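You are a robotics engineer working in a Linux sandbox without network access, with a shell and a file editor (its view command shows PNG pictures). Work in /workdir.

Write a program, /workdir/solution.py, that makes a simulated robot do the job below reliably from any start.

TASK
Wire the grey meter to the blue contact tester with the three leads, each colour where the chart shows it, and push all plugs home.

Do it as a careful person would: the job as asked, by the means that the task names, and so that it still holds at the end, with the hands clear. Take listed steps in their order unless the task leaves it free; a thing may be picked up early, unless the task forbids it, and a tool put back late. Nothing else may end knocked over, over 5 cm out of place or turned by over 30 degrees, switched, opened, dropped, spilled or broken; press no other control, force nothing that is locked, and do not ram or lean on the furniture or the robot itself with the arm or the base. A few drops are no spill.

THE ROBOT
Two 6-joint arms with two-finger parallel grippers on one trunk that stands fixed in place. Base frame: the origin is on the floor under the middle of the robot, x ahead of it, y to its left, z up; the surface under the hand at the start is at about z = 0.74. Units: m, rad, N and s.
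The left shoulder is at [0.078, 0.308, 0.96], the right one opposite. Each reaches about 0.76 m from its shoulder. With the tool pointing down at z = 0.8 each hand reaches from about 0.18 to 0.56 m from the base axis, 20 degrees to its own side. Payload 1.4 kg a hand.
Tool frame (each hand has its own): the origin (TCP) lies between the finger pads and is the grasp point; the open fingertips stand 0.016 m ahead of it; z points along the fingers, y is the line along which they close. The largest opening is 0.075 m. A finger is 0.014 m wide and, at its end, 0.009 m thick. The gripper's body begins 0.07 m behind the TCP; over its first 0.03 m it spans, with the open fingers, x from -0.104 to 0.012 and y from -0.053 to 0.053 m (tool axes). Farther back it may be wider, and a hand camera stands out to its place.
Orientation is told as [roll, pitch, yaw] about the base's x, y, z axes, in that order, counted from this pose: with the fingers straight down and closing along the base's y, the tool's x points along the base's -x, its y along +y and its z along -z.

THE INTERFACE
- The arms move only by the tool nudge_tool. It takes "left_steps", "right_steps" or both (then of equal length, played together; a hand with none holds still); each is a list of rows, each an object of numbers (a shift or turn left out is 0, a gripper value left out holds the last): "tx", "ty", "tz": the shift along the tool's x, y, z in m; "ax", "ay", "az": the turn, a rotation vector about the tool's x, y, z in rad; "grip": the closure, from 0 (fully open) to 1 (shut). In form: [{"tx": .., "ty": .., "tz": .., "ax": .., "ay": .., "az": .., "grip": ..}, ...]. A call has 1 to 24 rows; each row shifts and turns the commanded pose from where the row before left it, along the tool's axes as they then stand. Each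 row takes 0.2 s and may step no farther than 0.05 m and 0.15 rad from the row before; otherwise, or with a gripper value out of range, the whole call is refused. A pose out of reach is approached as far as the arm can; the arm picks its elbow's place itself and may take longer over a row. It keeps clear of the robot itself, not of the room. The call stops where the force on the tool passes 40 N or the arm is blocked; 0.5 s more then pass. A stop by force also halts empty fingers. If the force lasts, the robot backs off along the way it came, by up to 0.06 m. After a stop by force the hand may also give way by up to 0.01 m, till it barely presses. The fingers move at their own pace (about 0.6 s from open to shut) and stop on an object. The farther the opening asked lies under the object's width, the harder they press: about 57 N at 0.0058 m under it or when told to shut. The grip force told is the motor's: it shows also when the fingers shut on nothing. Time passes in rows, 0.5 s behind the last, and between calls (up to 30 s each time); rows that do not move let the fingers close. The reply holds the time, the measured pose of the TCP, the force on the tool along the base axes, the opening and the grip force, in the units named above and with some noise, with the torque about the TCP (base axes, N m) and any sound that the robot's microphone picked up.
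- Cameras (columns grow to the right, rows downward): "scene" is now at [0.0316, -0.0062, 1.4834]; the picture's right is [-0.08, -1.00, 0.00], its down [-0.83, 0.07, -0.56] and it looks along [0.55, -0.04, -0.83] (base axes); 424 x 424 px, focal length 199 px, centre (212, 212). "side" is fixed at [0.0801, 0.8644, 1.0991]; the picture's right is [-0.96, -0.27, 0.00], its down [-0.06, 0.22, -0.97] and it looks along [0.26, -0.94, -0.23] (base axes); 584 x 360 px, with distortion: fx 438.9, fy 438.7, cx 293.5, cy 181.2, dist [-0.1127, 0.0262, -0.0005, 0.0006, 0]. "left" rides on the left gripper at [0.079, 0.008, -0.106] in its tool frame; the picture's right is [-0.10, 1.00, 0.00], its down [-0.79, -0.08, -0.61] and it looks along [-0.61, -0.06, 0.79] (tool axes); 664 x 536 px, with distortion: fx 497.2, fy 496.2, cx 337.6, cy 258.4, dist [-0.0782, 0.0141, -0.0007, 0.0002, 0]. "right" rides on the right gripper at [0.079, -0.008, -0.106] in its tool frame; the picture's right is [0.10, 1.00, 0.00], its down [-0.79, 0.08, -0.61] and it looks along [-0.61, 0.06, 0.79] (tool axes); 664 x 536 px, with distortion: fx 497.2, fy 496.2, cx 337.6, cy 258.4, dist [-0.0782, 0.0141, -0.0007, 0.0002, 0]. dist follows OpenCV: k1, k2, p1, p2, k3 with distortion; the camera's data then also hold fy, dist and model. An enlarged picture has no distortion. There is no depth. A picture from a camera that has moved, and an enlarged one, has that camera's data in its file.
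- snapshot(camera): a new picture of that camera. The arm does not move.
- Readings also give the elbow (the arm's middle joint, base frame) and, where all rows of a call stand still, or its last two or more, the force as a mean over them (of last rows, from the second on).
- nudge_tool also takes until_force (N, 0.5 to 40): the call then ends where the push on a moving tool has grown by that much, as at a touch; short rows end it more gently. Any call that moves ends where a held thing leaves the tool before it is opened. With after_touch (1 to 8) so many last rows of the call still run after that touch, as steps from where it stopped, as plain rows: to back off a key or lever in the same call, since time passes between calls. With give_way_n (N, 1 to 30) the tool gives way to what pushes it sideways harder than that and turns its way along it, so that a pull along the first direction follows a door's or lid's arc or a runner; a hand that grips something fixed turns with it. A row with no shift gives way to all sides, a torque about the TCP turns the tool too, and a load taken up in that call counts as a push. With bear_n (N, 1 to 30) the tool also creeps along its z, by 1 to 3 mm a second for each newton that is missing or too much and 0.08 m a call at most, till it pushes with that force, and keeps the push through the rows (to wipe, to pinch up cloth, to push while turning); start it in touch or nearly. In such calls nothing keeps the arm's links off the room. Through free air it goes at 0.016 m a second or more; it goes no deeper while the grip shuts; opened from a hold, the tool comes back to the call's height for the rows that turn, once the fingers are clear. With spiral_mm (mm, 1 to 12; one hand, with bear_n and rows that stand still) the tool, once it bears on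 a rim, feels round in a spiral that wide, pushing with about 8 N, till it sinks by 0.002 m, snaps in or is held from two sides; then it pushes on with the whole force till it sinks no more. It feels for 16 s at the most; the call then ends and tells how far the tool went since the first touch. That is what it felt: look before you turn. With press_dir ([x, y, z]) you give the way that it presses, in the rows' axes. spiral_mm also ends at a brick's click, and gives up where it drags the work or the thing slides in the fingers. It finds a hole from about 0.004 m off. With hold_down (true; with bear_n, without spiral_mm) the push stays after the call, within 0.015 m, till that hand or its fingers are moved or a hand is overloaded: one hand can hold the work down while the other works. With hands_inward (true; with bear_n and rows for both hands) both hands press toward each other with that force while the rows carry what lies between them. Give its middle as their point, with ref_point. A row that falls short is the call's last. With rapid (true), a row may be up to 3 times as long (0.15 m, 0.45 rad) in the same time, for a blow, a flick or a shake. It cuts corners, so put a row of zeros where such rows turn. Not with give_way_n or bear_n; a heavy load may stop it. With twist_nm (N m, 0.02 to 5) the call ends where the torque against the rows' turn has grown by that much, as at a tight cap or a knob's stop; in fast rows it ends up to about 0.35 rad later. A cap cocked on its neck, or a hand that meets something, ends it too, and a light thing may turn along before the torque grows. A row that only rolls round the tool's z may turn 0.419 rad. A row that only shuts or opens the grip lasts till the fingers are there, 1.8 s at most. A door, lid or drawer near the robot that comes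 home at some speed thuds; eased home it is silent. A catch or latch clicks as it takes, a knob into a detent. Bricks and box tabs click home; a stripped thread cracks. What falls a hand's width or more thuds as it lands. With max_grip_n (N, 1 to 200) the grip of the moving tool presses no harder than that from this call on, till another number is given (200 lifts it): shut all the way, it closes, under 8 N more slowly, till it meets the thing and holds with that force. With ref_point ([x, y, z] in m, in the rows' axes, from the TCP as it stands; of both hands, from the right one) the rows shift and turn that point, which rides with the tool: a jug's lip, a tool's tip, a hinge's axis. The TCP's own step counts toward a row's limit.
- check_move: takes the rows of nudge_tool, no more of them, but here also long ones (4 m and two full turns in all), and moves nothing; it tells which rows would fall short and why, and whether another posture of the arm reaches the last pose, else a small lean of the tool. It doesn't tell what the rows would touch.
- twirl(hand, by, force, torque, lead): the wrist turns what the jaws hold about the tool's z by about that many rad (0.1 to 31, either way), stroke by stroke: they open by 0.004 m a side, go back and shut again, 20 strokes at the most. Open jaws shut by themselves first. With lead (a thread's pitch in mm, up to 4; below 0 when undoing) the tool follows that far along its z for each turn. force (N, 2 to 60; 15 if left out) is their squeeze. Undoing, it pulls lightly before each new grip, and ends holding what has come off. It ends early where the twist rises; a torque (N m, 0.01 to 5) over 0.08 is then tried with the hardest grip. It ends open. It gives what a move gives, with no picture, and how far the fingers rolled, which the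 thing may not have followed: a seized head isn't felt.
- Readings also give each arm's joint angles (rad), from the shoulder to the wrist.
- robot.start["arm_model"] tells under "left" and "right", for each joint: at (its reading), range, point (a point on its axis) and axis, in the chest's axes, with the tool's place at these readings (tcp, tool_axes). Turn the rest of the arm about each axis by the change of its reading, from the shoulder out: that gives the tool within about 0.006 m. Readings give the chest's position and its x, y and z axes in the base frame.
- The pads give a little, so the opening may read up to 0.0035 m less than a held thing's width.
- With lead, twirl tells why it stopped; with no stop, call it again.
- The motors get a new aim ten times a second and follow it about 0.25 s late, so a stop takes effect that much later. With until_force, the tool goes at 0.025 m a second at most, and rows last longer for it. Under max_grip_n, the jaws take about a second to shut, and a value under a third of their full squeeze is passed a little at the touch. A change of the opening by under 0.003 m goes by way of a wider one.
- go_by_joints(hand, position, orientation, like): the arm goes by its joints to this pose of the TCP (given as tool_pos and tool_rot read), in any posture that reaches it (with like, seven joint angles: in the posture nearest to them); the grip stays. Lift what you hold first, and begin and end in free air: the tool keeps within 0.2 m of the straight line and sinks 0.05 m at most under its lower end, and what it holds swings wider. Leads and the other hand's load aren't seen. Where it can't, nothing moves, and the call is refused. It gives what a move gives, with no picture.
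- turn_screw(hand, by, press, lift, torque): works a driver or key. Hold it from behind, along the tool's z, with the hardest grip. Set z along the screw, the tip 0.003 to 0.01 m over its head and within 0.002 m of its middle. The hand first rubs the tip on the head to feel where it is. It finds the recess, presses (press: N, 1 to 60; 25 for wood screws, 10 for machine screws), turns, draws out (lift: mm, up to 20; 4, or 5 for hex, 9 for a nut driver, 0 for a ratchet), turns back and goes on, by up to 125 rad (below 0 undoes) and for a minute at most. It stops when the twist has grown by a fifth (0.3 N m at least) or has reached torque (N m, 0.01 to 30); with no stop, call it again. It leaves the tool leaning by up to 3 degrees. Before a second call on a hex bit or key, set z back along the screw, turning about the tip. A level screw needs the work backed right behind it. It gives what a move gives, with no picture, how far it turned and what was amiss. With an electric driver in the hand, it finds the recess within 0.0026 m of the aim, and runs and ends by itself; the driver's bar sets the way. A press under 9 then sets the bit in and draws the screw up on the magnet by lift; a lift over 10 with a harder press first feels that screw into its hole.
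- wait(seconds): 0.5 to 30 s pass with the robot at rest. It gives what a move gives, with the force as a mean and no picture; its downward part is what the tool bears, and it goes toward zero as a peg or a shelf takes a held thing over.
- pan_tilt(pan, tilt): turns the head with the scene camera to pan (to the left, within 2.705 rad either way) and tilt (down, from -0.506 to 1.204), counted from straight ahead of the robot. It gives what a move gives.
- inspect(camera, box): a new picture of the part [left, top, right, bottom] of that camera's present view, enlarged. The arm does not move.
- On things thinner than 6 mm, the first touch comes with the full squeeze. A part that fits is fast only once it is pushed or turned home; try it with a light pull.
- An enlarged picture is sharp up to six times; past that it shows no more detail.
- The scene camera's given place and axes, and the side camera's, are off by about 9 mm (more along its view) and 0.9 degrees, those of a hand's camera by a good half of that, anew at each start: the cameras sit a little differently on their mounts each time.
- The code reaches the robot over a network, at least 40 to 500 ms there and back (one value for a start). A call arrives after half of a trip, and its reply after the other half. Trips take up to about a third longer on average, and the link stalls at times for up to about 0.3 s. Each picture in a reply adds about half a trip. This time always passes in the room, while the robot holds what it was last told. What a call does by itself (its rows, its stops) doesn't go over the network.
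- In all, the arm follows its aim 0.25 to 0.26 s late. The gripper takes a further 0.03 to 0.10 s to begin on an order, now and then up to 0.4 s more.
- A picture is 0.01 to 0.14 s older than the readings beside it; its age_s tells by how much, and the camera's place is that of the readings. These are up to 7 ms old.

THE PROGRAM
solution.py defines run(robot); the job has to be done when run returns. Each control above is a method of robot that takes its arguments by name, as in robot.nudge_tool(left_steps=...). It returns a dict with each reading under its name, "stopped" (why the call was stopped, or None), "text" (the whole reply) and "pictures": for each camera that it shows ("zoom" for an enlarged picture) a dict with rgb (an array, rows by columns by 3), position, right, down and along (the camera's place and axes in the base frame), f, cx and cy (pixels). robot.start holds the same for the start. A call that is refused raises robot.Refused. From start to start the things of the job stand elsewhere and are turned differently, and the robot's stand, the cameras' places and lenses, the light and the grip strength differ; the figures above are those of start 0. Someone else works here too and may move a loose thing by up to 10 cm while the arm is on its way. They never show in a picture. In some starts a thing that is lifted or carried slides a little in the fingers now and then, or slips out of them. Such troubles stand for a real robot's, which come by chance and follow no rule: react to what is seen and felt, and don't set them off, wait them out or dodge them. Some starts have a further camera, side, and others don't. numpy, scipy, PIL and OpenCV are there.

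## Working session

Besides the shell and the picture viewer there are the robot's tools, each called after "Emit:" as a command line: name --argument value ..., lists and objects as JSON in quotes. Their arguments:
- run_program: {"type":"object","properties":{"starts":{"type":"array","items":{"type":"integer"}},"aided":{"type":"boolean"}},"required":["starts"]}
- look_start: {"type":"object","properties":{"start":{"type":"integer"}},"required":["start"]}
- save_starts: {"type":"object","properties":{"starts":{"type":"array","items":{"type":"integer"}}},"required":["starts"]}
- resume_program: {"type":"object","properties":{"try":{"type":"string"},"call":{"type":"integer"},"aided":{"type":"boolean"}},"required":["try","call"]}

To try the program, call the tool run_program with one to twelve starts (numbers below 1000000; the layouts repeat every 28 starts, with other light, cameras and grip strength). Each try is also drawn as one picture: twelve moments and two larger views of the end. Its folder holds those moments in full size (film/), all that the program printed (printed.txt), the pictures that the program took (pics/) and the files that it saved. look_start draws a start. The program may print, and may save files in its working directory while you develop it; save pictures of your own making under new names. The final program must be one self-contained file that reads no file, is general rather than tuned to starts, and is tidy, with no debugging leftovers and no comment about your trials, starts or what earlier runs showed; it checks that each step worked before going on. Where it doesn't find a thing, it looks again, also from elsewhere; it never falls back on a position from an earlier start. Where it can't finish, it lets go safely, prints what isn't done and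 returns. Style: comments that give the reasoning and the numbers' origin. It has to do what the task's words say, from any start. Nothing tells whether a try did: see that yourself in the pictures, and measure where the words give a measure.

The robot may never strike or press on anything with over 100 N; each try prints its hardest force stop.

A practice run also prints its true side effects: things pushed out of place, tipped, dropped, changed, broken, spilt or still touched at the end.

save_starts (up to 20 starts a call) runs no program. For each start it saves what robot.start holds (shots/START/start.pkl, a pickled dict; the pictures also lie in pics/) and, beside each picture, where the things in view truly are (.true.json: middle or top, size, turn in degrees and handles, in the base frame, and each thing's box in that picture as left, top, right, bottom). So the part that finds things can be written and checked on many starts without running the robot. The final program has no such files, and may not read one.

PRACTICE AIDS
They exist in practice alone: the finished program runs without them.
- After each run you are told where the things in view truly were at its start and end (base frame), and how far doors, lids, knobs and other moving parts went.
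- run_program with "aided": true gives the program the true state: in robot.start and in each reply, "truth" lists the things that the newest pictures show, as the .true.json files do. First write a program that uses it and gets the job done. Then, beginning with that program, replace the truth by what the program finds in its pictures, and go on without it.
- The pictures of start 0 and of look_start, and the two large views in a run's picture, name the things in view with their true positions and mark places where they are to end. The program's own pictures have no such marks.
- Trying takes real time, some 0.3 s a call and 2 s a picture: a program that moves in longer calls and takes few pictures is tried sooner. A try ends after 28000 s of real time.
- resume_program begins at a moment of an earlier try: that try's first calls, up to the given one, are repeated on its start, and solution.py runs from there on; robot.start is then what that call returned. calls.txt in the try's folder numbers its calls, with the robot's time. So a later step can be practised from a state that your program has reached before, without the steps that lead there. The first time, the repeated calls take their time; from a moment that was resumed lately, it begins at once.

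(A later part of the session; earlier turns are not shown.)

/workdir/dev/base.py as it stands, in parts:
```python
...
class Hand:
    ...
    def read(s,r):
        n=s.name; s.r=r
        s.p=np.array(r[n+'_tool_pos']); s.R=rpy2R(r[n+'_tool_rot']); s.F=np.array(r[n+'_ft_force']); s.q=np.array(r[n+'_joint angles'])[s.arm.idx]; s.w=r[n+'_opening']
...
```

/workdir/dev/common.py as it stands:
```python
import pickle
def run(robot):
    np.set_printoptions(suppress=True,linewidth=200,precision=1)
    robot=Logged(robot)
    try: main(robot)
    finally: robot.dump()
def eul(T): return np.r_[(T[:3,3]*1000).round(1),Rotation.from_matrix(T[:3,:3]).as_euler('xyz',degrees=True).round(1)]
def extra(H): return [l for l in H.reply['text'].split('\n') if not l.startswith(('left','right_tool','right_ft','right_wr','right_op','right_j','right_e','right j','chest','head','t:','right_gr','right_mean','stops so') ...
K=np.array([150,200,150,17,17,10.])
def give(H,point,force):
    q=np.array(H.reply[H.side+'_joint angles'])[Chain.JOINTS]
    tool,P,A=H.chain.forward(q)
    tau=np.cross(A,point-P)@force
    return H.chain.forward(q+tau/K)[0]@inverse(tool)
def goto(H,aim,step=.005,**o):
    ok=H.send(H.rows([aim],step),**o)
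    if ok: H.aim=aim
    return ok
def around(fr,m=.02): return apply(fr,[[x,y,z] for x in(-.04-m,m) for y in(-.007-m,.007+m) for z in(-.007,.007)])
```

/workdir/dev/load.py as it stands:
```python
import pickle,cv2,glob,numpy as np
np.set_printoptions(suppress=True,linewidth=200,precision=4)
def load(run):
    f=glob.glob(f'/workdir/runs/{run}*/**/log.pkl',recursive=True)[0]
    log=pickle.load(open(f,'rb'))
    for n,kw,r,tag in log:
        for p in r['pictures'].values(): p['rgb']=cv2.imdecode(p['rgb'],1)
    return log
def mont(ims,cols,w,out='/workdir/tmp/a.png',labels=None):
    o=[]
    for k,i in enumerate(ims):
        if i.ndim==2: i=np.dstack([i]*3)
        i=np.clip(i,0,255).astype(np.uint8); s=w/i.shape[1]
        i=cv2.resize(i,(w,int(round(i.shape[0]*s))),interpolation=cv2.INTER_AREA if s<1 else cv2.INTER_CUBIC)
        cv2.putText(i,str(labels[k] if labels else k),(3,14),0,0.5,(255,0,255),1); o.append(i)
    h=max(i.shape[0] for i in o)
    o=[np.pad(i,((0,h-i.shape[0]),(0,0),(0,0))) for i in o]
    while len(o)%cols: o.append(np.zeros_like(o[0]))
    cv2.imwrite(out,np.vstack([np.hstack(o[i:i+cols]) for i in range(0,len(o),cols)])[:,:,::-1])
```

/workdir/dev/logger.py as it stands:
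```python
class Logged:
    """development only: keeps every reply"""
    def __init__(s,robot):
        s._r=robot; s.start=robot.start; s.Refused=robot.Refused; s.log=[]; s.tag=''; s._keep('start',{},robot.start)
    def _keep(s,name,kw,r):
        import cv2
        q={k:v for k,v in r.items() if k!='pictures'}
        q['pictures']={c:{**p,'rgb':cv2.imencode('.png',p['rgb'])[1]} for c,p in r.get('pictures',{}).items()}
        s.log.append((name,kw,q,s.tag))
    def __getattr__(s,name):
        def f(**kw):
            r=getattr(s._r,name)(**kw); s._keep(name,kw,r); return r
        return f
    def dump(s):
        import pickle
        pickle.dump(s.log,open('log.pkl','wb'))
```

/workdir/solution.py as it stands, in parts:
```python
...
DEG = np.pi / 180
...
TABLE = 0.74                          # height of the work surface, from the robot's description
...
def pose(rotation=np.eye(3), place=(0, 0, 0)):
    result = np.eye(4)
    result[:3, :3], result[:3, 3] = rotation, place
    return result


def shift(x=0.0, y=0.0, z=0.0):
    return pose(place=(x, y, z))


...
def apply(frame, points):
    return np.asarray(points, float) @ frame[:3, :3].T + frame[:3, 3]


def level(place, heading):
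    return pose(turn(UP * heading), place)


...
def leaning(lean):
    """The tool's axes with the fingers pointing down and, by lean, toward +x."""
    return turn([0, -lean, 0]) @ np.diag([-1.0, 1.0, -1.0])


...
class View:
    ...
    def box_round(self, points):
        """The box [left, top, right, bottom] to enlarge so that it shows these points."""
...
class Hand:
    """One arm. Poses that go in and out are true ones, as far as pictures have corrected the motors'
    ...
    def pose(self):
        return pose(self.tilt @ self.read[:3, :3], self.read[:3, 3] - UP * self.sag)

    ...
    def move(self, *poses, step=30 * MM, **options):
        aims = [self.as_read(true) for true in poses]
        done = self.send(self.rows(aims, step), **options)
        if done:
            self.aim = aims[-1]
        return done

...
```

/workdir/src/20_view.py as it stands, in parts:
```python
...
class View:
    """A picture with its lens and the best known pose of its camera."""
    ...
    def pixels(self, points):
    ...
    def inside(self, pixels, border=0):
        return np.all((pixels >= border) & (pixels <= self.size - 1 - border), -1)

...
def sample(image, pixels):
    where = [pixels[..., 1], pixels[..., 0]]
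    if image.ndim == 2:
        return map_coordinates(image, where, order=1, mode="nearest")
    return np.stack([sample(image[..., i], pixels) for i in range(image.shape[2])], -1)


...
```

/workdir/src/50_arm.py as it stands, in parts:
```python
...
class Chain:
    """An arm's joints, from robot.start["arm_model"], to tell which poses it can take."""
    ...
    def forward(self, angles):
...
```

View /workdir/tmp/a.png

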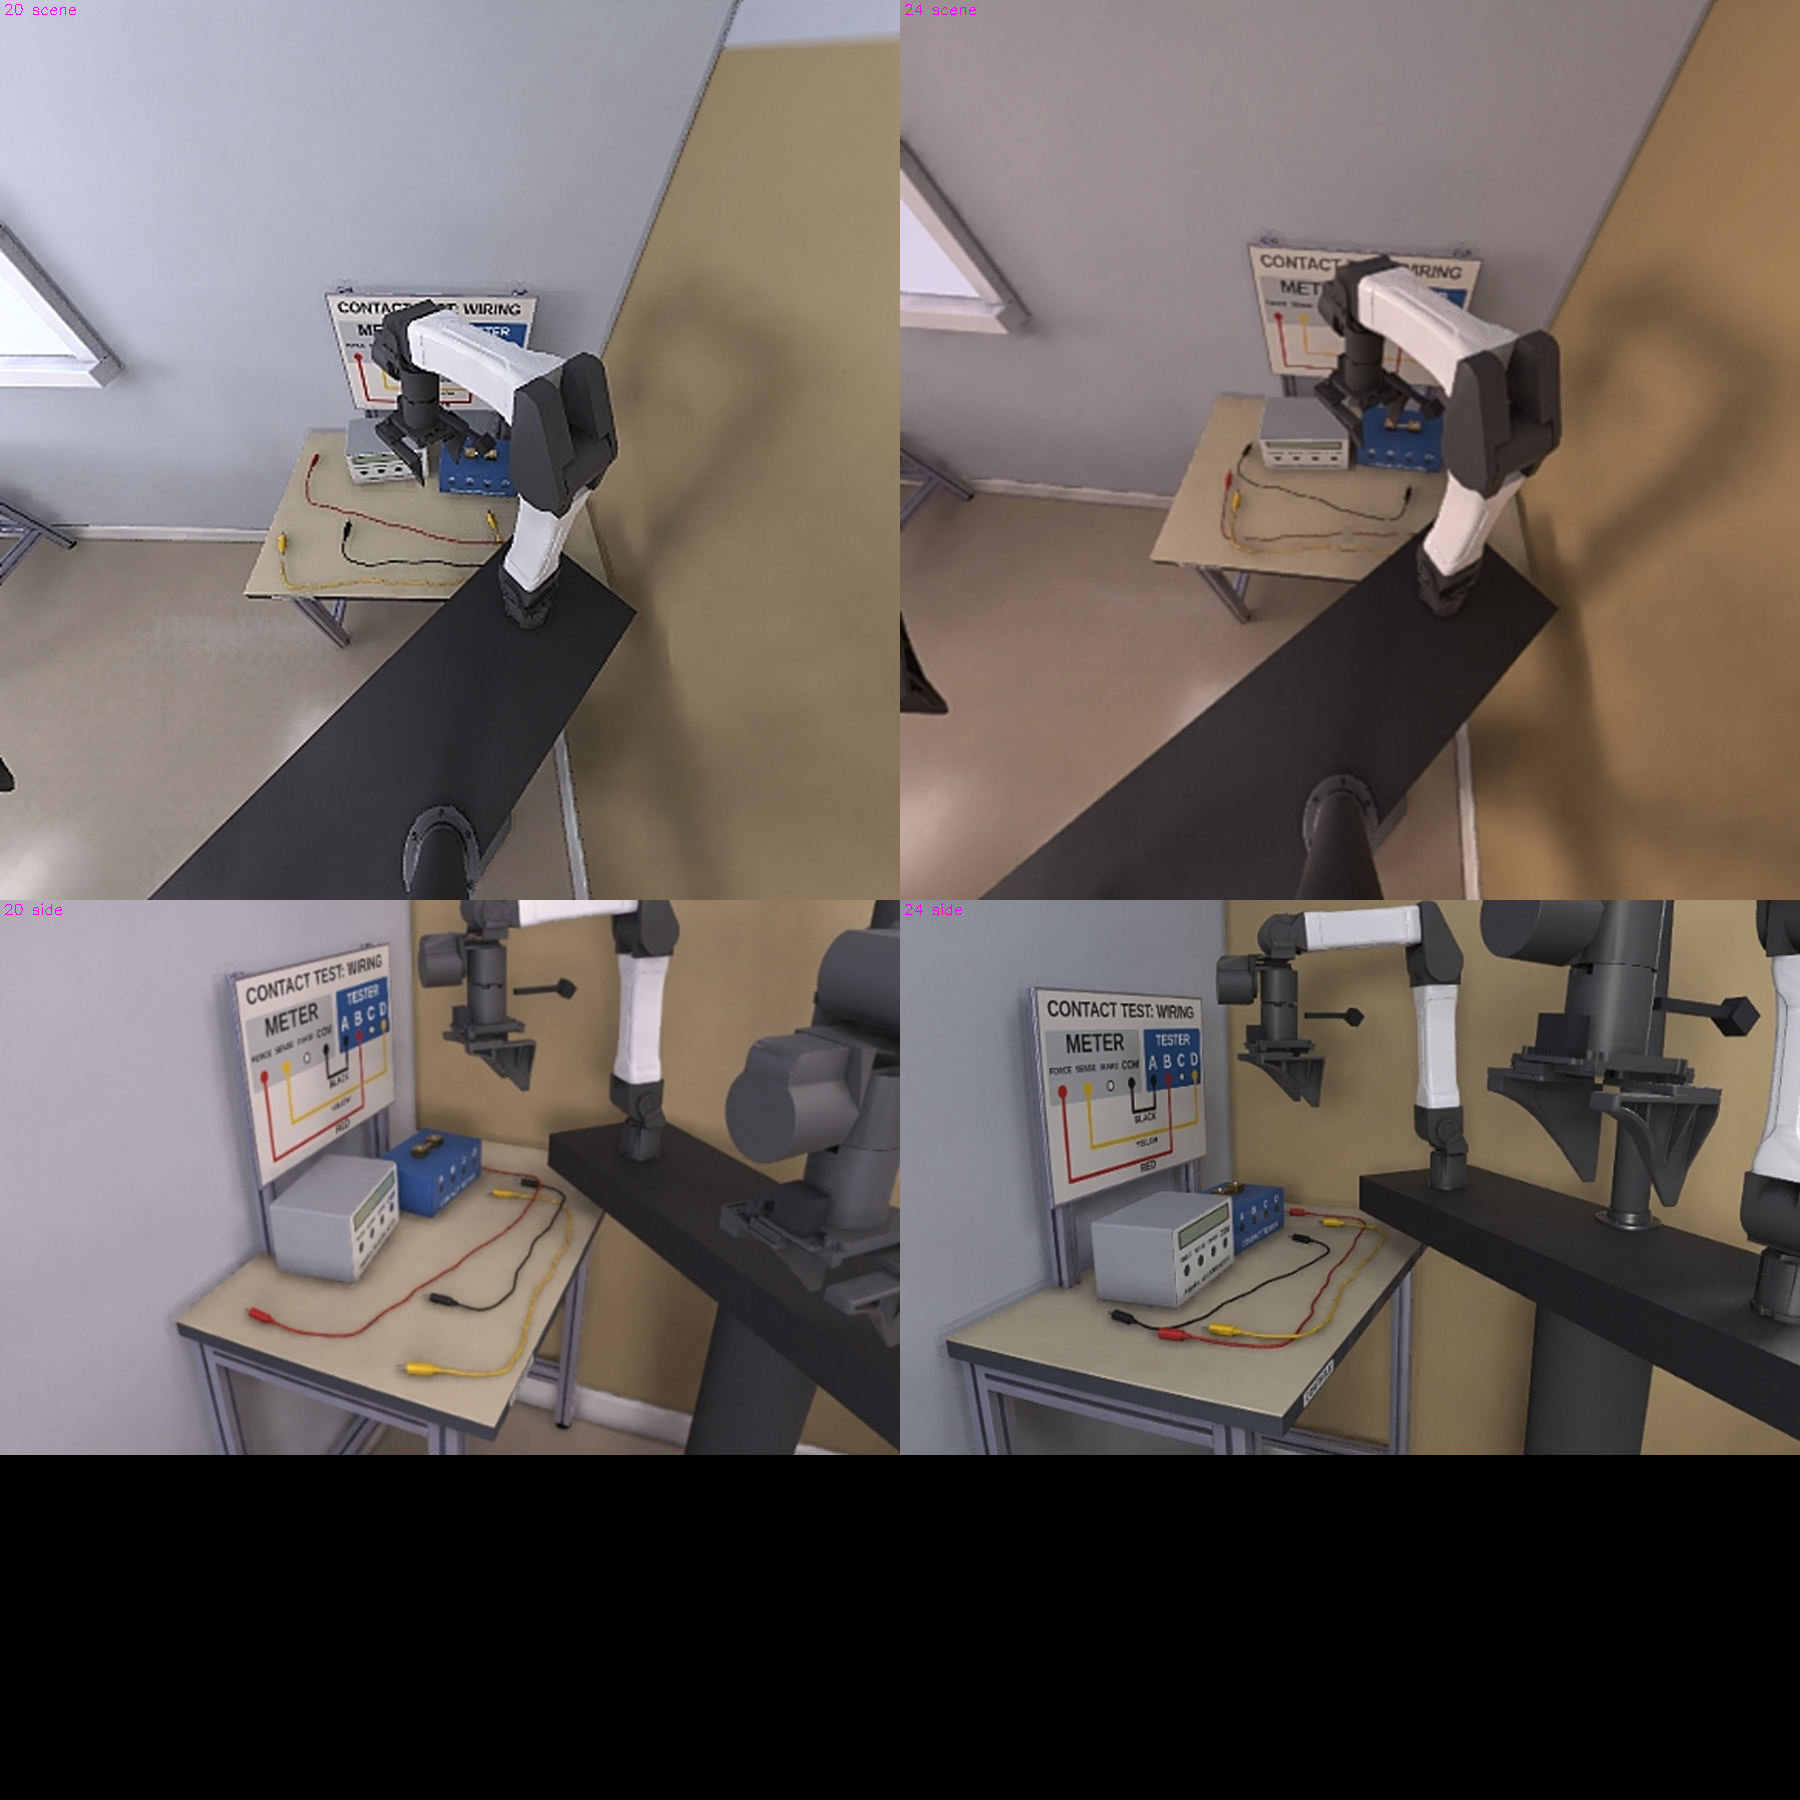

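```bash
cd /workdir; cat > dev/lib.py <<'EOF'
import sys,json,time,pickle,glob; sys.path.insert(0,'/workdir/dev')
from load import *
for f in sorted(glob.glob('/workdir/src/[1-9]*.py')): exec(compile(open(f).read(),f,'exec'))
def start(s): return pickle.load(open(f'/workdir/shots/{s}/start.pkl','rb'))
def things(s):
    th={}
    for c in ['scene','side','left','right']:
        for x in json.load(open(f'/workdir/shots/{s}/pics/000_{c}.true.json'))['things']:
            if 'lead' not in x['name']: th[(x['name'],tuple(np.round(x['centre'],2)))]=x
    return [x for k,x in sorted(th.items())]
def eul(T): return np.r_[(T[:3,3]*1000).round(1),Rotation.from_matrix(T[:3,:3]).as_euler('xyz',degrees=True).round(1)]
def line3(im,v,a,b,col=(0,255,0),k=1):
    p=(v.pixels(np.linspace(a,b,12))+.5)*k-.5
    cv2.polylines(im,[np.round(p*8).astype(np.int32)],False,col,1,cv2.LINE_AA,3)
EOF
cat > tmp/pl.py <<'EOF'
exec(open('dev/lib.py').read())
x0,x1,y,z0,z1=[float(a) for a in sys.argv[1:6]]
ims=[]
for s,c in((20,'scene'),(8,'scene'),(0,'scene'),(20,'side'),(24,'side'),(8,'side')):
    v=View(start(s)['pictures'][c]); im=cv2.resize(v.rgb,None,fx=2,fy=2,interpolation=cv2.INTER_CUBIC); im=np.clip(255*(np.clip(im,0,255)/255)**.6,0,255).astype(np.uint8)
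    for z in(z0,z1):
        P=np.array([[x0,-y,z],[x1,-y,z],[x1,y,z],[x0,y,z]])
        for i in range(4): line3(im,v,P[i],P[(i+1)%4],k=2)
    for yy in(-y,y): line3(im,v,np.array([x1,yy,z0]),np.array([x1,yy,z1]),k=2)
    ims.append(im)
mont(ims,3,660)
EOF
python3 tmp/pl.py -0.12 0.17 0.46 0.80 0.865
```

```text
(no output)
```

View /workdir/tmp/a.png

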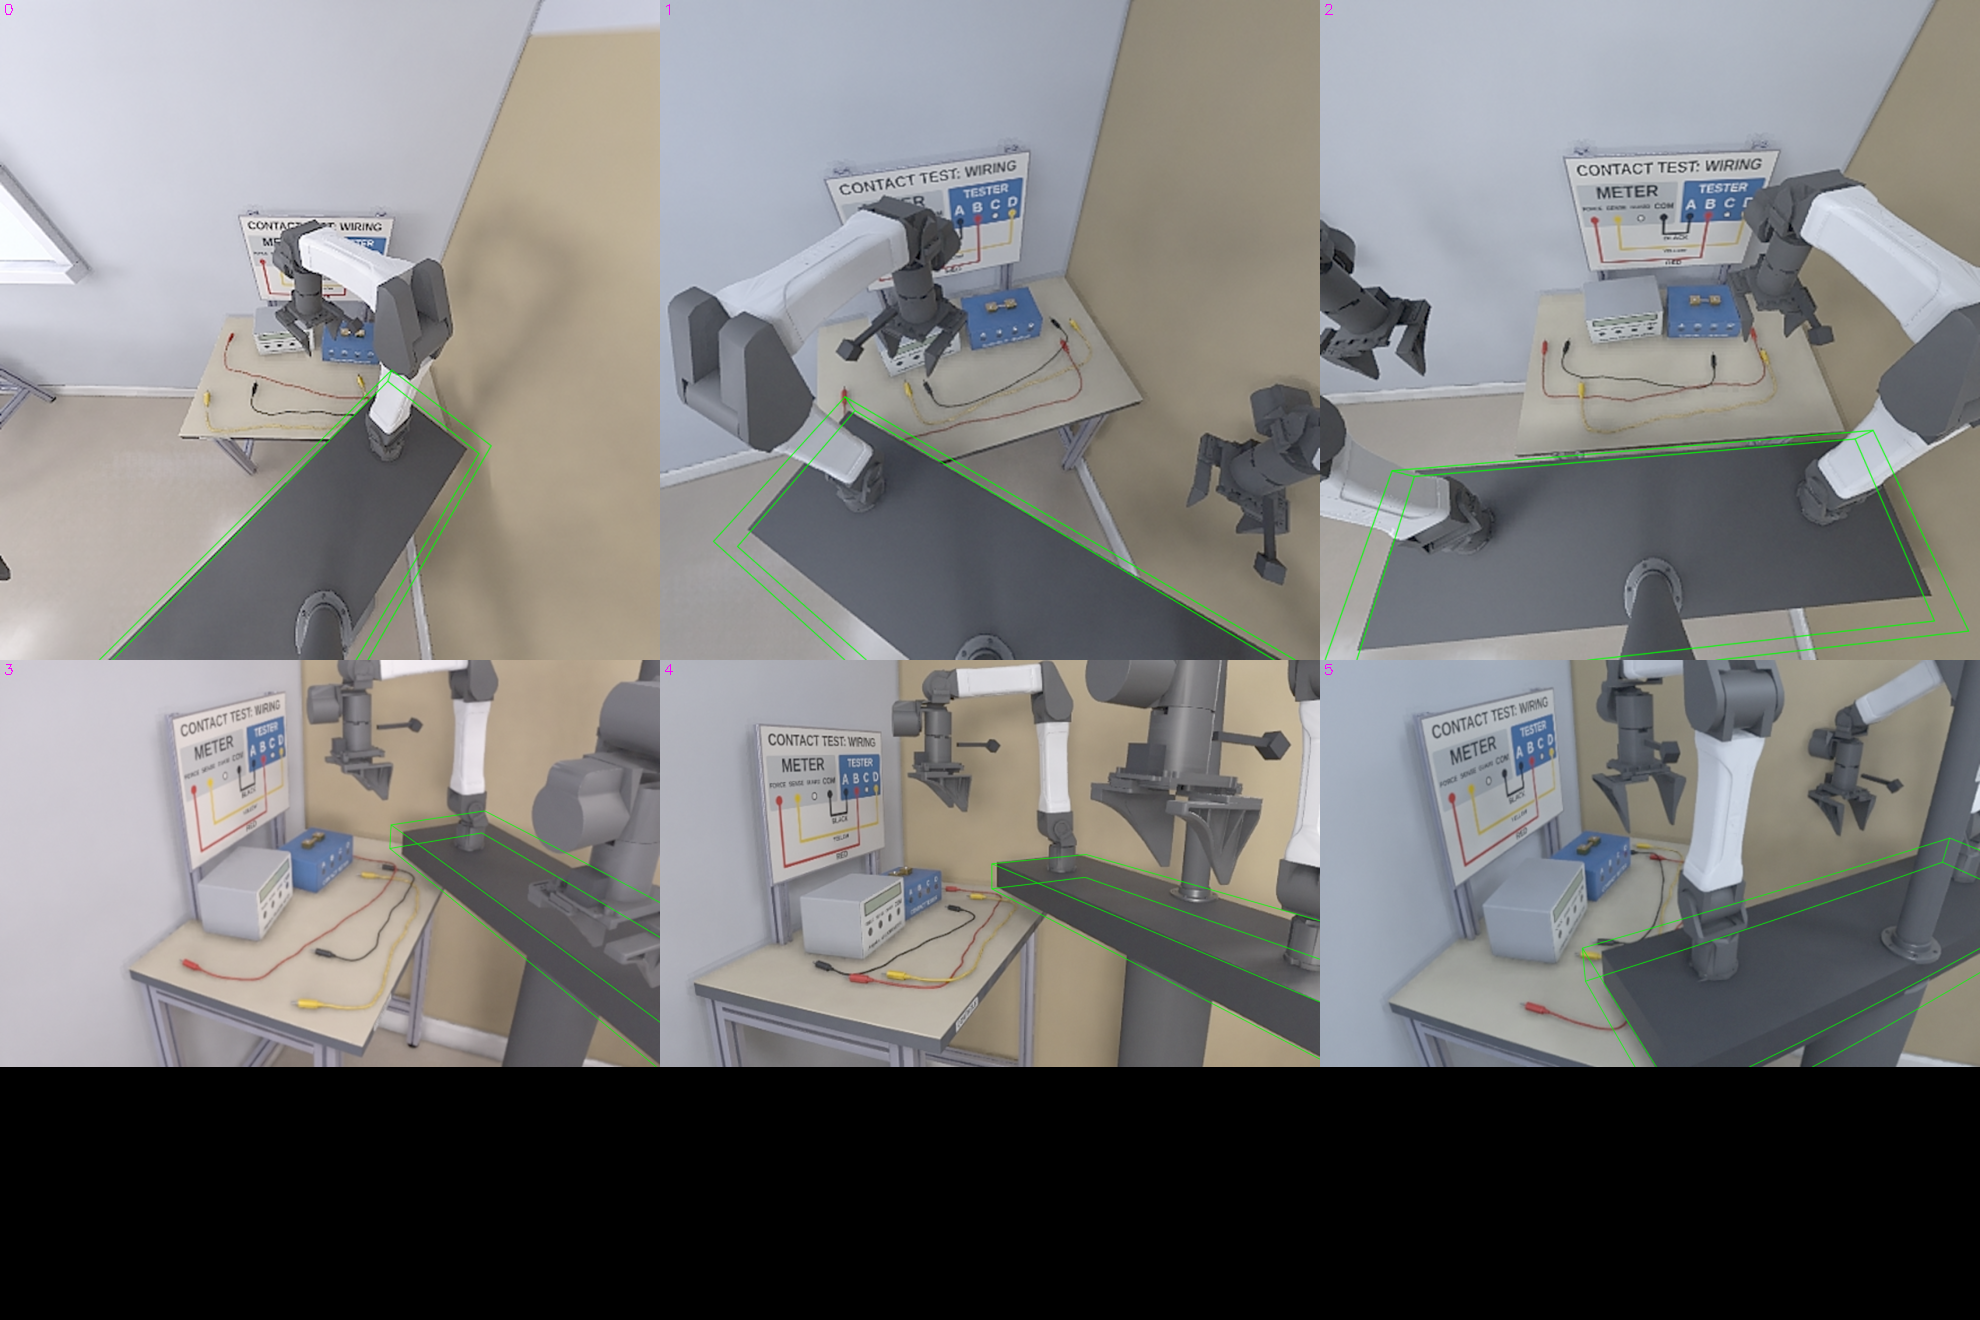

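```bash
cd /workdir; cat > tmp/pl2.py <<'EOF'
exec(open('dev/lib.py').read())
from scipy.optimize import minimize
V=[]
for s in range(28):
    d=start(s)
    for c in('scene','side'):
        v=View(d['pictures'][c]); v.l=np.log(v.rgb.mean(2)+10); v.c=c; V.append(v)
def edges(p,c):
    x0,x1,y,z0,z1=p
    if c=='scene': return [([x1,-.25,z1],[x1,.25,z1],[1,0,0]),([x0,-y,z1],[x0,-.15,z1],[-1,0,0]),([x0,y,z1],[x0,.15,z1],[-1,0,0]),([x0,y,z1],[0,y,z1],[0,1,0]),([x0,-y,z1],[0,-y,z1],[0,-1,0])]
    return [([x1,-y,z0],[x1,-y,z1],[0,-1,0]),([x1,-y,z0],[x1,-.2,z0],[0,0,-1]),([x1,-y,z1],[.1,-y,z1],[0,0,1]),([x1,y,z0],[x1,y,z1],[1,0,0])]
def score(p,w):
    t=0
    for v in V:
        for a,b,n in edges(p,v.c):
            P=np.linspace(a,b,10); n=np.array(n)
            o=np.linspace(.2,1,4)[:,None,None]*n*w
            a,b=v.pixels(P+o),v.pixels(P-o); ok=v.inside(a)&v.inside(b)
            t+=(np.clip(sample(v.l,a)-sample(v.l,b),-.5,.5)*ok).sum()
    return -t
p=np.array([-.08,.16,.43,.79,.85])
for w in(.025,.015):
    r=minimize(score,p,args=(w,),method='Nelder-Mead',options=dict(initial_simplex=np.r_[[p],p+np.eye(5)*.012],maxfev=250)); p=r.x; print(p,r.fun)
EOF
time python3 tmp/pl2.py
```

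```text
[-0.0773  0.1634  0.4335  0.8053  0.8567] -2333.42724609375
[-0.0799  0.1637  0.4325  0.8043  0.8562] -1826.0203857421875
real	0m35.796s
user	0m34.607s
sys	0m1.335s
```

```bash
cd /workdir; cat > dev/e7.py <<'EOF'
def main(robot):
    hands=[Hand(robot,s) for s in('left','right')]
    for H,sg in zip(hands,(1,-1)):
        sh=H.chain.points[0]; p=H.read[:3,3]; a0=np.arctan2(*(p-sh)[1::-1]); r0=np.linalg.norm((p-sh)[:2]); a1=sg*88*DEG
        way=[]
        for t in np.linspace(0,1,6)[1:]:
            a=a0+(a1-a0)*t; r=r0+(.22-r0)*t
            way.append(level([sh[0]+r*np.cos(a),sh[1]+r*np.sin(a),1.02],a1*t)@pose(leaning(0)))
        ok=H.move(shift(z=1.02-p[2])@H.read,*way,step=.04); print(ok,H.reply['stopped'],H.force)
    robot.tag='scene'
    r=robot.snapshot(camera='scene'); v=View(r['pictures']['scene'])
    T=r['truth']; B=[t for t in T if 'meter' in t['name'] or 'tester' in t['name']]
    mid=level(np.mean([b['centre'] for b in B],0),np.mean([(b['yaw']+90)*DEG for b in B]))@shift(-.065); mid[2,3]=TABLE
    px=v.pixels(apply(mid,[[x,y,0] for x in(-.25,.15) for y in(-.45,.45)])); lo,hi=np.clip(px.min(0),0,423),np.clip(px.max(0),0,423)
    n=np.ceil((hi-lo)/125).astype(int); size=int(np.ceil(((hi-lo)/n).max()))+2
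    print(lo,hi,n,size)
    robot.tag='tile'
    for x in np.linspace(lo[0],hi[0]-size,n[0]):
        for y in np.linspace(lo[1],hi[1]-size,n[1]):
            a,b=int(np.clip(x,0,424-size)),int(np.clip(y,0,424-size))
            robot.inspect(camera='scene',box=[a,b,a+size,b+size])
    robot.tag='chart'
    robot.inspect(camera='scene',box=v.box_round(apply(mid,[[.18,y,z] for y in(-.3,.3) for z in(.12,.45)])))
EOF
cat src/[1-5]*.py dev/logger.py dev/common.py dev/e7.py > solution.py
```

```text
(no output)
```

Emit:
run_program --starts '[0,1,8,16,20,24,3,5,6,22,25,26]' --aided true

```text
start 0: the program ran to its end; ended at 7 s after 6 calls; force stops 0; side effects: none; picture: runs/010_start0/film.png
truly, at the start (base frame, m): black test lead middle [0.375, 0.013, 0.743]; black plug middle [0.485, 0.2, 0.747], turned -101.0 degrees; black plug middle [0.411, -0.2, 0.747], turned -99.0 degrees; yellow test lead middle [0.283, -0.105, 0.743]; yellow plug middle [0.355, 0.152, 0.747], turned -86.0 degrees; yellow plug middle [0.417, -0.341, 0.747], turned -83.0 degrees; red test lead middle [0.356, -0.04, 0.743]; red plug middle [0.488, 0.261, 0.747], turned -88.0 degrees; red plug middle [0.493, -0.329, 0.747], turned -90.0 degrees; blue contact tester middle [0.552, -0.187, 0.789], turned -93.0 degrees; grey meter middle [0.562, 0.036, 0.798], turned -85.0 degrees
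truly, at the end (base frame, m): black test lead middle [0.375, 0.013, 0.743]; black plug middle [0.485, 0.2, 0.747], turned -101.0 degrees; black plug middle [0.411, -0.2, 0.747], turned -99.0 degrees; yellow test lead middle [0.283, -0.105, 0.743]; yellow plug middle [0.355, 0.152, 0.747], turned -86.0 degrees; yellow plug middle [0.417, -0.341, 0.747], turned -83.0 degrees; red test lead middle [0.356, -0.04, 0.743]; red plug middle [0.488, 0.261, 0.747], turned -88.0 degrees; red plug middle [0.493, -0.329, 0.747], turned -90.0 degrees; blue contact tester middle [0.552, -0.187, 0.789], turned -93.0 degrees
True None [0.4 3.1 2.2]
False stopped in row 10 (right hand): the arm was blocked (forearm on something outside); the commanded pose is now the measured one [3.2 8.2 1. ]
[129.6 188.7] [370.5 277. ] [2 1] 123

start 1: the program ran to its end; ended at 9 s after 6 calls; force stops 0; side effects: none; picture: runs/010_start1/film.png
truly, at the start (base frame, m): black test lead middle [0.319, -0.335, 0.743]; black plug middle [0.508, -0.228, 0.747], turned -130.0 degrees; black plug middle [0.239, -0.536, 0.747], turned -131.0 degrees; yellow test lead middle [0.422, -0.248, 0.743]; yellow plug middle [0.684, -0.173, 0.747], turned -141.0 degrees; yellow plug middle [0.286, -0.477, 0.747], turned -140.0 degrees; red test lead middle [0.311, -0.309, 0.742]; red plug middle [0.59, -0.144, 0.747], turned -122.0 degrees; red plug middle [0.258, -0.631, 0.747], turned -125.0 degrees; blue contact tester middle [0.413, -0.547, 0.789], turned -139.0 degrees; grey meter middle [0.574, -0.38, 0.798], turned -131.0 degrees
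truly, at the end (base frame, m): black test lead middle [0.319, -0.335, 0.743]; black plug middle [0.508, -0.228, 0.747], turned -130.0 degrees; black plug middle [0.239, -0.536, 0.747], turned -131.0 degrees; yellow test lead middle [0.422, -0.248, 0.743]; yellow plug middle [0.684, -0.173, 0.747], turned -141.0 degrees; yellow plug middle [0.286, -0.477, 0.747], turned -140.0 degrees; red test lead middle [0.311, -0.309, 0.742]; red plug middle [0.59, -0.144, 0.747], turned -122.0 degrees; red plug middle [0.258, -0.631, 0.747], turned -125.0 degrees; blue contact tester middle [0.413, -0.547, 0.789], turned -139.0 degrees
True None [ 1.  -1.4 -0.7]
False stopped in row 16 (right hand): the arm was blocked (forearm on something outside); the commanded pose is now the measured one [ 3.6  2.2 -0.6]
[136.8 146.6] [317.3 224.9] [2 1] 93

start 8: the program ran to its end; ended at 9 s after 8 calls; force stops 0; side effects: none; picture: runs/010_start8/film.png
truly, at the start (base frame, m): black test lead middle [0.461, 0.191, 0.745]; black plug middle [0.326, 0.369, 0.747], turned -31.0 degrees; black plug middle [0.679, 0.16, 0.747], turned -31.0 degrees; yellow test lead middle [0.438, 0.178, 0.742]; yellow plug middle [0.301, 0.411, 0.747], turned -37.0 degrees; yellow plug middle [0.699, 0.109, 0.747], turned -37.0 degrees; red test lead middle [0.317, 0.234, 0.743]; red plug middle [0.21, 0.538, 0.747], turned -47.0 degrees; red plug middle [0.615, 0.109, 0.747], turned -46.0 degrees; grey meter middle [0.426, 0.465, 0.798], turned -37.0 degrees; blue contact tester middle [0.594, 0.298, 0.789], turned -47.0 degrees
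truly, at the end (base frame, m): black test lead middle [0.461, 0.191, 0.745]; black plug middle [0.326, 0.369, 0.747], turned -31.0 degrees; black plug middle [0.679, 0.16, 0.747], turned -31.0 degrees; yellow test lead middle [0.438, 0.178, 0.742]; yellow plug middle [0.301, 0.411, 0.747], turned -37.0 degrees; yellow plug middle [0.699, 0.109, 0.747], turned -37.0 degrees; red test lead middle [0.317, 0.234, 0.743]; red plug middle [0.21, 0.538, 0.747], turned -47.0 degrees; red plug middle [0.615, 0.109, 0.747], turned -46.0 degrees; grey meter middle [0.426, 0.465, 0.798], turned -37.0 degrees
True None [0.5 1.1 0.7]
False stopped in row 7 (right hand): the arm was blocked (forearm on something outside); the commanded pose is now the measured one [-3.1  2.8 -0.5]
[ 55.  179.2] [301.1 349.5] [2 2] 126

start 16: the program ran to its end; ended at 13 s after 7 calls; force stops 0; side effects: none; picture: runs/010_start16/film.png
truly, at the start (base frame, m): black test lead middle [0.426, -0.291, 0.743]; black plug middle [0.64, -0.251, 0.747], turned -150.0 degrees; black plug middle [0.287, -0.459, 0.747], turned -150.0 degrees; yellow test lead middle [0.31, -0.278, 0.743]; yellow plug middle [0.559, -0.183, 0.747], turned -139.0 degrees; yellow plug middle [0.191, -0.523, 0.747], turned -139.0 degrees; red test lead middle [0.319, -0.274, 0.743]; red plug middle [0.634, -0.186, 0.747], turned -139.0 degrees; red plug middle [0.169, -0.549, 0.747], turned -142.0 degrees; blue contact tester middle [0.398, -0.53, 0.789], turned -135.0 degrees
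truly, at the end (base frame, m): black test lead middle [0.426, -0.291, 0.743]; black plug middle [0.64, -0.251, 0.747], turned -150.0 degrees; black plug middle [0.287, -0.459, 0.747], turned -150.0 degrees; yellow test lead middle [0.31, -0.278, 0.743]; yellow plug middle [0.559, -0.183, 0.747], turned -139.0 degrees; yellow plug middle [0.191, -0.523, 0.747], turned -139.0 degrees; red test lead middle [0.319, -0.274, 0.743]; red plug middle [0.634, -0.186, 0.747], turned -139.0 degrees; red plug middle [0.169, -0.549, 0.747], turned -142.0 degrees; blue contact tester middle [0.398, -0.53, 0.789], turned -135.0 degrees
True None [ 1.4 -2.1 -1.6]
False stopped in row 16 (right hand): the arm was blocked (forearm on something outside); the commanded pose is now the measured one [ 4.9  2.6 -0.7]
[129.9 184.3] [383.3 304.6] [3 1] 123

start 20: the program ran to its end; ended at 11 s after 6 calls; force stops 0; side effects: none; picture: runs/010_start20/film.png
truly, at the start (base frame, m): black test lead middle [0.278, -0.267, 0.743]; black plug middle [0.474, -0.175, 0.747], turned -135.0 degrees; black plug middle [0.184, -0.464, 0.747], turned -135.0 degrees; yellow test lead middle [0.305, -0.194, 0.742]; yellow plug middle [0.549, -0.048, 0.747], turned -118.0 degrees; yellow plug middle [0.252, -0.444, 0.747], turned -121.0 degrees; red test lead middle [0.384, -0.313, 0.744]; red plug middle [0.722, -0.23, 0.747], turned -142.0 degrees; blue contact tester middle [0.368, -0.521, 0.789], turned -139.0 degrees; grey meter middle [0.569, -0.381, 0.798], turned -127.0 degrees
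truly, at the end (base frame, m): black test lead middle [0.278, -0.267, 0.743]; black plug middle [0.474, -0.175, 0.747], turned -135.0 degrees; black plug middle [0.184, -0.464, 0.747], turned -135.0 degrees; yellow test lead middle [0.305, -0.194, 0.742]; yellow plug middle [0.549, -0.048, 0.747], turned -118.0 degrees; yellow plug middle [0.252, -0.444, 0.747], turned -121.0 degrees; red test lead middle [0.384, -0.313, 0.744]; red plug middle [0.722, -0.23, 0.747], turned -142.0 degrees; red plug middle [0.255, -0.592, 0.747], turned -142.0 degrees; blue contact tester middle [0.368, -0.521, 0.789], turned -139.0 degrees
True None [0.2 0.1 0.5]
False stopped in row 16 (right hand): the arm was blocked (forearm on something outside); the commanded pose is now the measured one [3.9 0.7 0. ]
[129.3 206.2] [325.9 284.8] [2 1] 101

start 24: the program ran to its end; ended at 11 s after 6 calls; force stops 0; side effects: none; picture: runs/010_start24/film.png
truly, at the start (base frame, m): black test lead middle [0.403, -0.282, 0.743]; black plug middle [0.616, -0.233, 0.747], turned -147.0 degrees; black plug middle [0.271, -0.455, 0.747], turned -147.0 degrees; yellow test lead middle [0.264, -0.266, 0.743]; yellow plug middle [0.504, -0.14, 0.747], turned -130.0 degrees; yellow plug middle [0.179, -0.523, 0.747], turned -132.0 degrees; red test lead middle [0.284, -0.311, 0.742]; red plug middle [0.566, -0.153, 0.747], turned -127.0 degrees; red plug middle [0.213, -0.625, 0.747], turned -127.0 degrees; blue contact tester middle [0.381, -0.531, 0.789], turned -136.0 degrees; grey meter middle [0.526, -0.357, 0.798], turned -130.0 degrees
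truly, at the end (base frame, m): black test lead middle [0.403, -0.282, 0.743]; black plug middle [0.616, -0.233, 0.747], turned -147.0 degrees; black plug middle [0.271, -0.455, 0.747], turned -147.0 degrees; yellow test lead middle [0.264, -0.266, 0.743]; yellow plug middle [0.504, -0.14, 0.747], turned -130.0 degrees; yellow plug middle [0.179, -0.523, 0.747], turned -132.0 degrees; red test lead middle [0.284, -0.311, 0.742]; red plug middle [0.566, -0.153, 0.747], turned -127.0 degrees; red plug middle [0.213, -0.625, 0.747], turned -127.0 degrees; blue contact tester middle [0.381, -0.531, 0.789], turned -136.0 degrees
True None [-0.2 -0.8 -1.3]
False stopped in row 16 (right hand): the arm was blocked (forearm on something outside); the commanded pose is now the measured one [6.4 1.8 0.4]
[134.9 191.5] [348.9 283.4] [2 1] 110

start 3: the program ran to its end; ended at 7 s after 6 calls; force stops 0; side effects: none; picture: runs/010_start3/film.png
truly, at the start (base frame, m): black test lead middle [0.272, -0.031, 0.744]; black plug middle [0.313, 0.186, 0.747], turned -78.0 degrees; black plug middle [0.357, -0.223, 0.747], turned -78.0 degrees; yellow test lead middle [0.269, -0.083, 0.743]; yellow plug middle [0.393, 0.161, 0.747], turned -93.0 degrees; yellow plug middle [0.333, -0.338, 0.747], turned -99.0 degrees; red test lead middle [0.314, -0.065, 0.742]; red plug middle [0.44, 0.232, 0.747], turned -89.0 degrees; red plug middle [0.449, -0.358, 0.747], turned -89.0 degrees; blue contact tester middle [0.534, -0.211, 0.789], turned -102.0 degrees; grey meter middle [0.553, 0.033, 0.798], turned -72.0 degrees
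truly, at the end (base frame, m): black test lead middle [0.272, -0.031, 0.744]; black plug middle [0.313, 0.186, 0.747], turned -78.0 degrees; black plug middle [0.357, -0.223, 0.747], turned -78.0 degrees; yellow test lead middle [0.269, -0.083, 0.743]; yellow plug middle [0.393, 0.161, 0.747], turned -93.0 degrees; yellow plug middle [0.333, -0.338, 0.747], turned -99.0 degrees; red test lead middle [0.314, -0.065, 0.742]; red plug middle [0.44, 0.232, 0.747], turned -89.0 degrees; red plug middle [0.449, -0.358, 0.747], turned -89.0 degrees; blue contact tester middle [0.534, -0.211, 0.789], turned -102.0 degrees
True None [ 0.2 -2.3 -0.3]
False stopped in row 10 (right hand): the arm was blocked (forearm on something outside); the commanded pose is now the measured one [ 2.2  5.8 -1.3]
[119.9 162.7] [343.2 242.7] [2 1] 114

start 5: the program ran to its end; ended at 7 s after 6 calls; force stops 1, the hardest at 46 N; side effects: none; picture: runs/010_start5/film.png
truly, at the start (base frame, m): black test lead middle [0.393, -0.039, 0.743]; black plug middle [0.48, 0.159, 0.747], turned -94.0 degrees; black plug middle [0.451, -0.249, 0.747], turned -98.0 degrees; yellow test lead middle [0.373, 0.067, 0.743]; yellow plug middle [0.533, 0.289, 0.747], turned -101.0 degrees; yellow plug middle [0.42, -0.191, 0.747], turned -98.0 degrees; red test lead middle [0.404, -0.103, 0.744]; red plug middle [0.491, 0.201, 0.747], turned -83.0 degrees; blue contact tester middle [0.589, -0.16, 0.789], turned -105.0 degrees
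truly, at the end (base frame, m): black test lead middle [0.393, -0.039, 0.743]; black plug middle [0.48, 0.159, 0.747], turned -94.0 degrees; black plug middle [0.451, -0.249, 0.747], turned -98.0 degrees; yellow test lead middle [0.373, 0.067, 0.743]; yellow plug middle [0.533, 0.289, 0.747], turned -101.0 degrees; yellow plug middle [0.42, -0.191, 0.747], turned -98.0 degrees; red test lead middle [0.404, -0.103, 0.744]; red plug middle [0.491, 0.201, 0.747], turned -83.0 degrees; red plug middle [0.579, -0.382, 0.747], turned -84.0 degrees; blue contact tester middle [0.589, -0.16, 0.789], turned -105.0 degrees
True None [ 0.4 -0.1  0. ]
False stopped in row 9 (right hand): the force on the tool passed its limit at 46 N (the readings are from after the stop); the commanded pose is now the measured one [1.7 4.5 0.3]
[132.2 200.5] [340.7 308.8] [2 1] 111

start 6: the program ran to its end; ended at 7 s after 6 calls; force stops 1, the hardest at 47 N; side effects: none; picture: runs/010_start6/film.png
truly, at the start (base frame, m): black test lead middle [0.381, -0.034, 0.743]; black plug middle [0.452, 0.172, 0.747], turned -89.0 degrees; black plug middle [0.459, -0.238, 0.747], turned -89.0 degrees; yellow test lead middle [0.303, -0.054, 0.742]; yellow plug middle [0.384, 0.205, 0.747], turned -85.0 degrees; yellow plug middle [0.429, -0.293, 0.747], turned -85.0 degrees; red test lead middle [0.499, -0.053, 0.742]; red plug middle [0.567, 0.267, 0.747], turned -88.0 degrees; blue contact tester middle [0.588, -0.171, 0.789], turned -102.0 degrees; grey meter middle [0.6, 0.075, 0.798], turned -90.0 degrees
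truly, at the end (base frame, m): black test lead middle [0.381, -0.034, 0.743]; black plug middle [0.452, 0.172, 0.747], turned -89.0 degrees; black plug middle [0.459, -0.238, 0.747], turned -89.0 degrees; yellow test lead middle [0.303, -0.054, 0.742]; yellow plug middle [0.384, 0.205, 0.747], turned -85.0 degrees; yellow plug middle [0.429, -0.293, 0.747], turned -85.0 degrees; red test lead middle [0.499, -0.053, 0.742]; red plug middle [0.567, 0.267, 0.747], turned -88.0 degrees; red plug middle [0.589, -0.323, 0.747], turned -88.0 degrees; blue contact tester middle [0.588, -0.171, 0.789], turned -102.0 degrees
True None [0.  2.4 0.5]
False stopped in row 9 (right hand): the force on the tool passed its limit at 47 N (the readings are from after the stop); the commanded pose is now the measured one [ 0.6  5.1 -0.9]
[124.8 169.2] [320.7 240.8] [2 1] 100

start 22: the program ran to its end; ended at 8 s after 6 calls; force stops 0; side effects: none; picture: runs/010_start22/film.png
truly, at the start (base frame, m): black test lead middle [0.291, -0.099, 0.743]; black plug middle [0.353, 0.112, 0.747], turned -85.0 degrees; black plug middle [0.376, -0.3, 0.747], turned -87.0 degrees; yellow test lead middle [0.268, -0.087, 0.742]; yellow plug middle [0.391, 0.158, 0.747], turned -89.0 degrees; yellow plug middle [0.369, -0.342, 0.747], turned -93.0 degrees; red test lead middle [0.401, -0.09, 0.742]; red plug middle [0.534, 0.209, 0.747], turned -90.0 degrees; blue contact tester middle [0.545, -0.221, 0.789], turned -101.0 degrees; grey meter middle [0.539, 0.029, 0.798], turned -83.0 degrees
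truly, at the end (base frame, m): black test lead middle [0.291, -0.099, 0.743]; black plug middle [0.353, 0.112, 0.747], turned -85.0 degrees; black plug middle [0.376, -0.3, 0.747], turned -87.0 degrees; yellow test lead middle [0.268, -0.087, 0.742]; yellow plug middle [0.391, 0.158, 0.747], turned -89.0 degrees; yellow plug middle [0.369, -0.342, 0.747], turned -93.0 degrees; red test lead middle [0.401, -0.09, 0.742]; red plug middle [0.534, 0.209, 0.747], turned -90.0 degrees; red plug middle [0.529, -0.381, 0.747], turned -90.0 degrees; blue contact tester middle [0.545, -0.221, 0.789], turned -101.0 degrees
True None [ 0.  -0.2  2.1]
False stopped in row 10 (right hand): the arm was blocked (forearm on something outside); the commanded pose is now the measured one [ 2.7  8.5 -0.2]
[136.1 163.8] [335.9 235.6] [2 1] 102

start 25: the program ran to its end; ended at 7 s after 6 calls; force stops 1, the hardest at 45 N; side effects: none; picture: runs/010_start25/film.png
truly, at the start (base frame, m): black test lead middle [0.416, -0.04, 0.744]; black plug middle [0.509, 0.142, 0.747], turned -102.0 degrees; black plug middle [0.505, -0.231, 0.747], turned -83.0 degrees; yellow test lead middle [0.421, -0.053, 0.742]; yellow plug middle [0.498, 0.198, 0.747], turned -90.0 degrees; yellow plug middle [0.523, -0.297, 0.747], turned -85.0 degrees; red test lead middle [0.33, -0.008, 0.742]; red plug middle [0.514, 0.257, 0.747], turned -101.0 degrees; red plug middle [0.403, -0.323, 0.747], turned -101.0 degrees; blue contact tester middle [0.6, -0.155, 0.789], turned -90.0 degrees
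truly, at the end (base frame, m): black test lead middle [0.416, -0.04, 0.744]; black plug middle [0.509, 0.142, 0.747], turned -102.0 degrees; black plug middle [0.505, -0.231, 0.747], turned -83.0 degrees; yellow test lead middle [0.421, -0.053, 0.742]; yellow plug middle [0.498, 0.198, 0.747], turned -90.0 degrees; yellow plug middle [0.523, -0.297, 0.747], turned -85.0 degrees; red test lead middle [0.33, -0.008, 0.742]; red plug middle [0.514, 0.257, 0.747], turned -101.0 degrees; red plug middle [0.403, -0.323, 0.747], turned -101.0 degrees; blue contact tester middle [0.6, -0.155, 0.789], turned -90.0 degrees
True None [-0.4  1.9  1.4]
False stopped in row 8 (right hand): the force on the tool passed its limit at 45 N (the readings are from after the stop); the commanded pose is now the measured one [1.7 5.1 2.2]
[116.1 128.5] [354.5 239.9] [2 1] 122

start 26: the program ran to its end; ended at 7 s after 6 calls; force stops 1, the hardest at 46 N; side effects: none; picture: runs/010_start26/film.png
truly, at the start (base frame, m): black test lead middle [0.345, -0.07, 0.744]; black plug middle [0.387, 0.15, 0.747], turned -75.0 degrees; black plug middle [0.462, -0.252, 0.747], turned -79.0 degrees; yellow test lead middle [0.444, -0.035, 0.744]; yellow plug middle [0.483, 0.187, 0.747], turned -76.0 degrees; red test lead middle [0.408, -0.05, 0.742]; red plug middle [0.571, 0.227, 0.747], turned -97.0 degrees; red plug middle [0.504, -0.358, 0.747], turned -102.0 degrees; blue contact tester middle [0.598, -0.147, 0.789], turned -86.0 degrees
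truly, at the end (base frame, m): black test lead middle [0.345, -0.07, 0.744]; black plug middle [0.387, 0.15, 0.747], turned -75.0 degrees; black plug middle [0.462, -0.252, 0.747], turned -79.0 degrees; yellow test lead middle [0.444, -0.035, 0.744]; yellow plug middle [0.483, 0.187, 0.747], turned -76.0 degrees; yellow plug middle [0.608, -0.297, 0.747], turned -76.0 degrees; red test lead middle [0.408, -0.05, 0.742]; red plug middle [0.571, 0.227, 0.747], turned -97.0 degrees; red plug middle [0.504, -0.358, 0.747], turned -102.0 degrees; blue contact tester middle [0.598, -0.147, 0.789], turned -86.0 degrees
True None [ 0.   0.3 -1. ]
False stopped in row 9 (right hand): the force on the tool passed its limit at 46 N (the readings are from after the stop); the commanded pose is now the measured one [-1.5  5.4 -1.7]
[120.5 151.1] [354.7 270.5] [2 1] 122
```

```bash
cd /workdir; cat > tmp/w.py <<'EOF'
exec(open('dev/lib.py').read())
ims=[];lab=[]
for s in [0,3,5,6,22,25,26,1,16,20,24,8]:
    log=load(f'010_start{s}/'[:-1]+'' if False else f'010_start{s}/../010_start{s}') if False else pickle.load(open(f'runs/010_start{s}/log.pkl','rb'))
    r=log[2][2]
    C=Chain(log[0][2],'right'); q=np.array(r['right_joint angles'])[Chain.JOINTS]; T,P,A=C.forward(q)
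    print(s,r['right_tool_pos'],r['right_tool_rot'],'wrist',P[3].round(3),P[4].round(3),'elbow',r['right_elbow'],q.round(2))
    if s in(0,5,20,8):
        ims.append(cv2.imdecode(log[3][2]['pictures']['scene']['rgb'],1)); lab.append(s)
mont(ims,2,700,labels=lab)
EOF
python3 tmp/w.py
```

```text
0 [0.2845, -0.3988, 1.0259] [0.162, -0.033, -0.519] wrist [ 0.303 -0.44   1.266] [ 0.339 -0.461  1.193] elbow [0.089, -0.3169, 1.2228] [-0.52  0.04  1.6   1.46  1.41 -0.  ]
3 [0.2903, -0.3931, 1.0253] [0.152, -0.026, -0.522] wrist [ 0.31  -0.433  1.265] [ 0.347 -0.453  1.192] elbow [0.0886, -0.3177, 1.2259] [-0.49  0.06  1.59  1.46  1.42  0.03]
5 [0.3047, -0.3501, 1.0287] [0.183, 0.0, -0.5] wrist [ 0.327 -0.397  1.266] [ 0.366 -0.412  1.193] elbow [0.0905, -0.3104, 1.2264] [-0.35  0.06  1.58  1.47  1.39  0.15]
6 [0.3095, -0.3409, 1.0299] [0.189, 0.023, -0.501] wrist [ 0.335 -0.391  1.266] [ 0.374 -0.403  1.193] elbow [0.0989, -0.312, 1.2224] [-0.32  0.08  1.56  1.49  1.38  0.19]
22 [0.2788, -0.3953, 1.0243] [0.138, -0.019, -0.52] wrist [ 0.301 -0.434  1.264] [ 0.337 -0.455  1.191] elbow [0.0856, -0.3123, 1.2243] [-0.51  0.03  1.62  1.47  1.43  0.01]
25 [0.3025, -0.3511, 1.0303] [0.196, -0.022, -0.361] wrist [ 0.327 -0.395  1.268] [ 0.366 -0.409  1.196] elbow [0.0943, -0.3135, 1.2213] [-0.34  0.06  1.58  1.48  1.38  0.02]
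26 [0.3025, -0.3459, 1.033] [0.207, 0.002, -0.501] wrist [ 0.323 -0.396  1.27 ] [ 0.362 -0.411  1.197] elbow [0.0881, -0.3108, 1.2245] [-0.35  0.05  1.58  1.48  1.36  0.15]
1 [0.0974, -0.5072, 1.0228] [0.001, 0.016, -1.391] wrist [ 0.106 -0.554  1.262] [ 0.113 -0.592  1.187] elbow [0.0629, -0.3102, 1.2233] [-1.39 -0.04  1.7   1.5   1.57 -0.  ]
16 [0.089, -0.5153, 1.0222] [0.019, 0.016, -1.34] wrist [ 0.097 -0.562  1.262] [ 0.102 -0.6    1.187] elbow [0.0642, -0.3175, 1.2221] [-1.43 -0.02  1.68  1.5   1.55 -0.09]
20 [0.0953, -0.5147, 1.0202] [0.0, 0.009, -1.396] wrist [ 0.103 -0.56   1.26 ] [ 0.11  -0.598  1.186] elbow [0.0619, -0.3141, 1.2236] [-1.4  -0.02  1.69  1.48  1.57 -0.01]
24 [0.1024, -0.5126, 1.0233] [0.082, -0.005, -1.375] wrist [ 0.098 -0.558  1.263] [ 0.103 -0.597  1.189] elbow [0.0618, -0.3115, 1.2242] [-1.43 -0.03  1.69  1.49  1.49 -0.05]
8 [0.2919, -0.2549, 1.0199] [0.019, 0.024, -0.025] wrist [ 0.341 -0.259  1.259] [ 0.379 -0.253  1.184] elbow [0.0917, -0.2948, 1.2252] [0.14 0.06 1.61 1.49 1.55 0.17]
```

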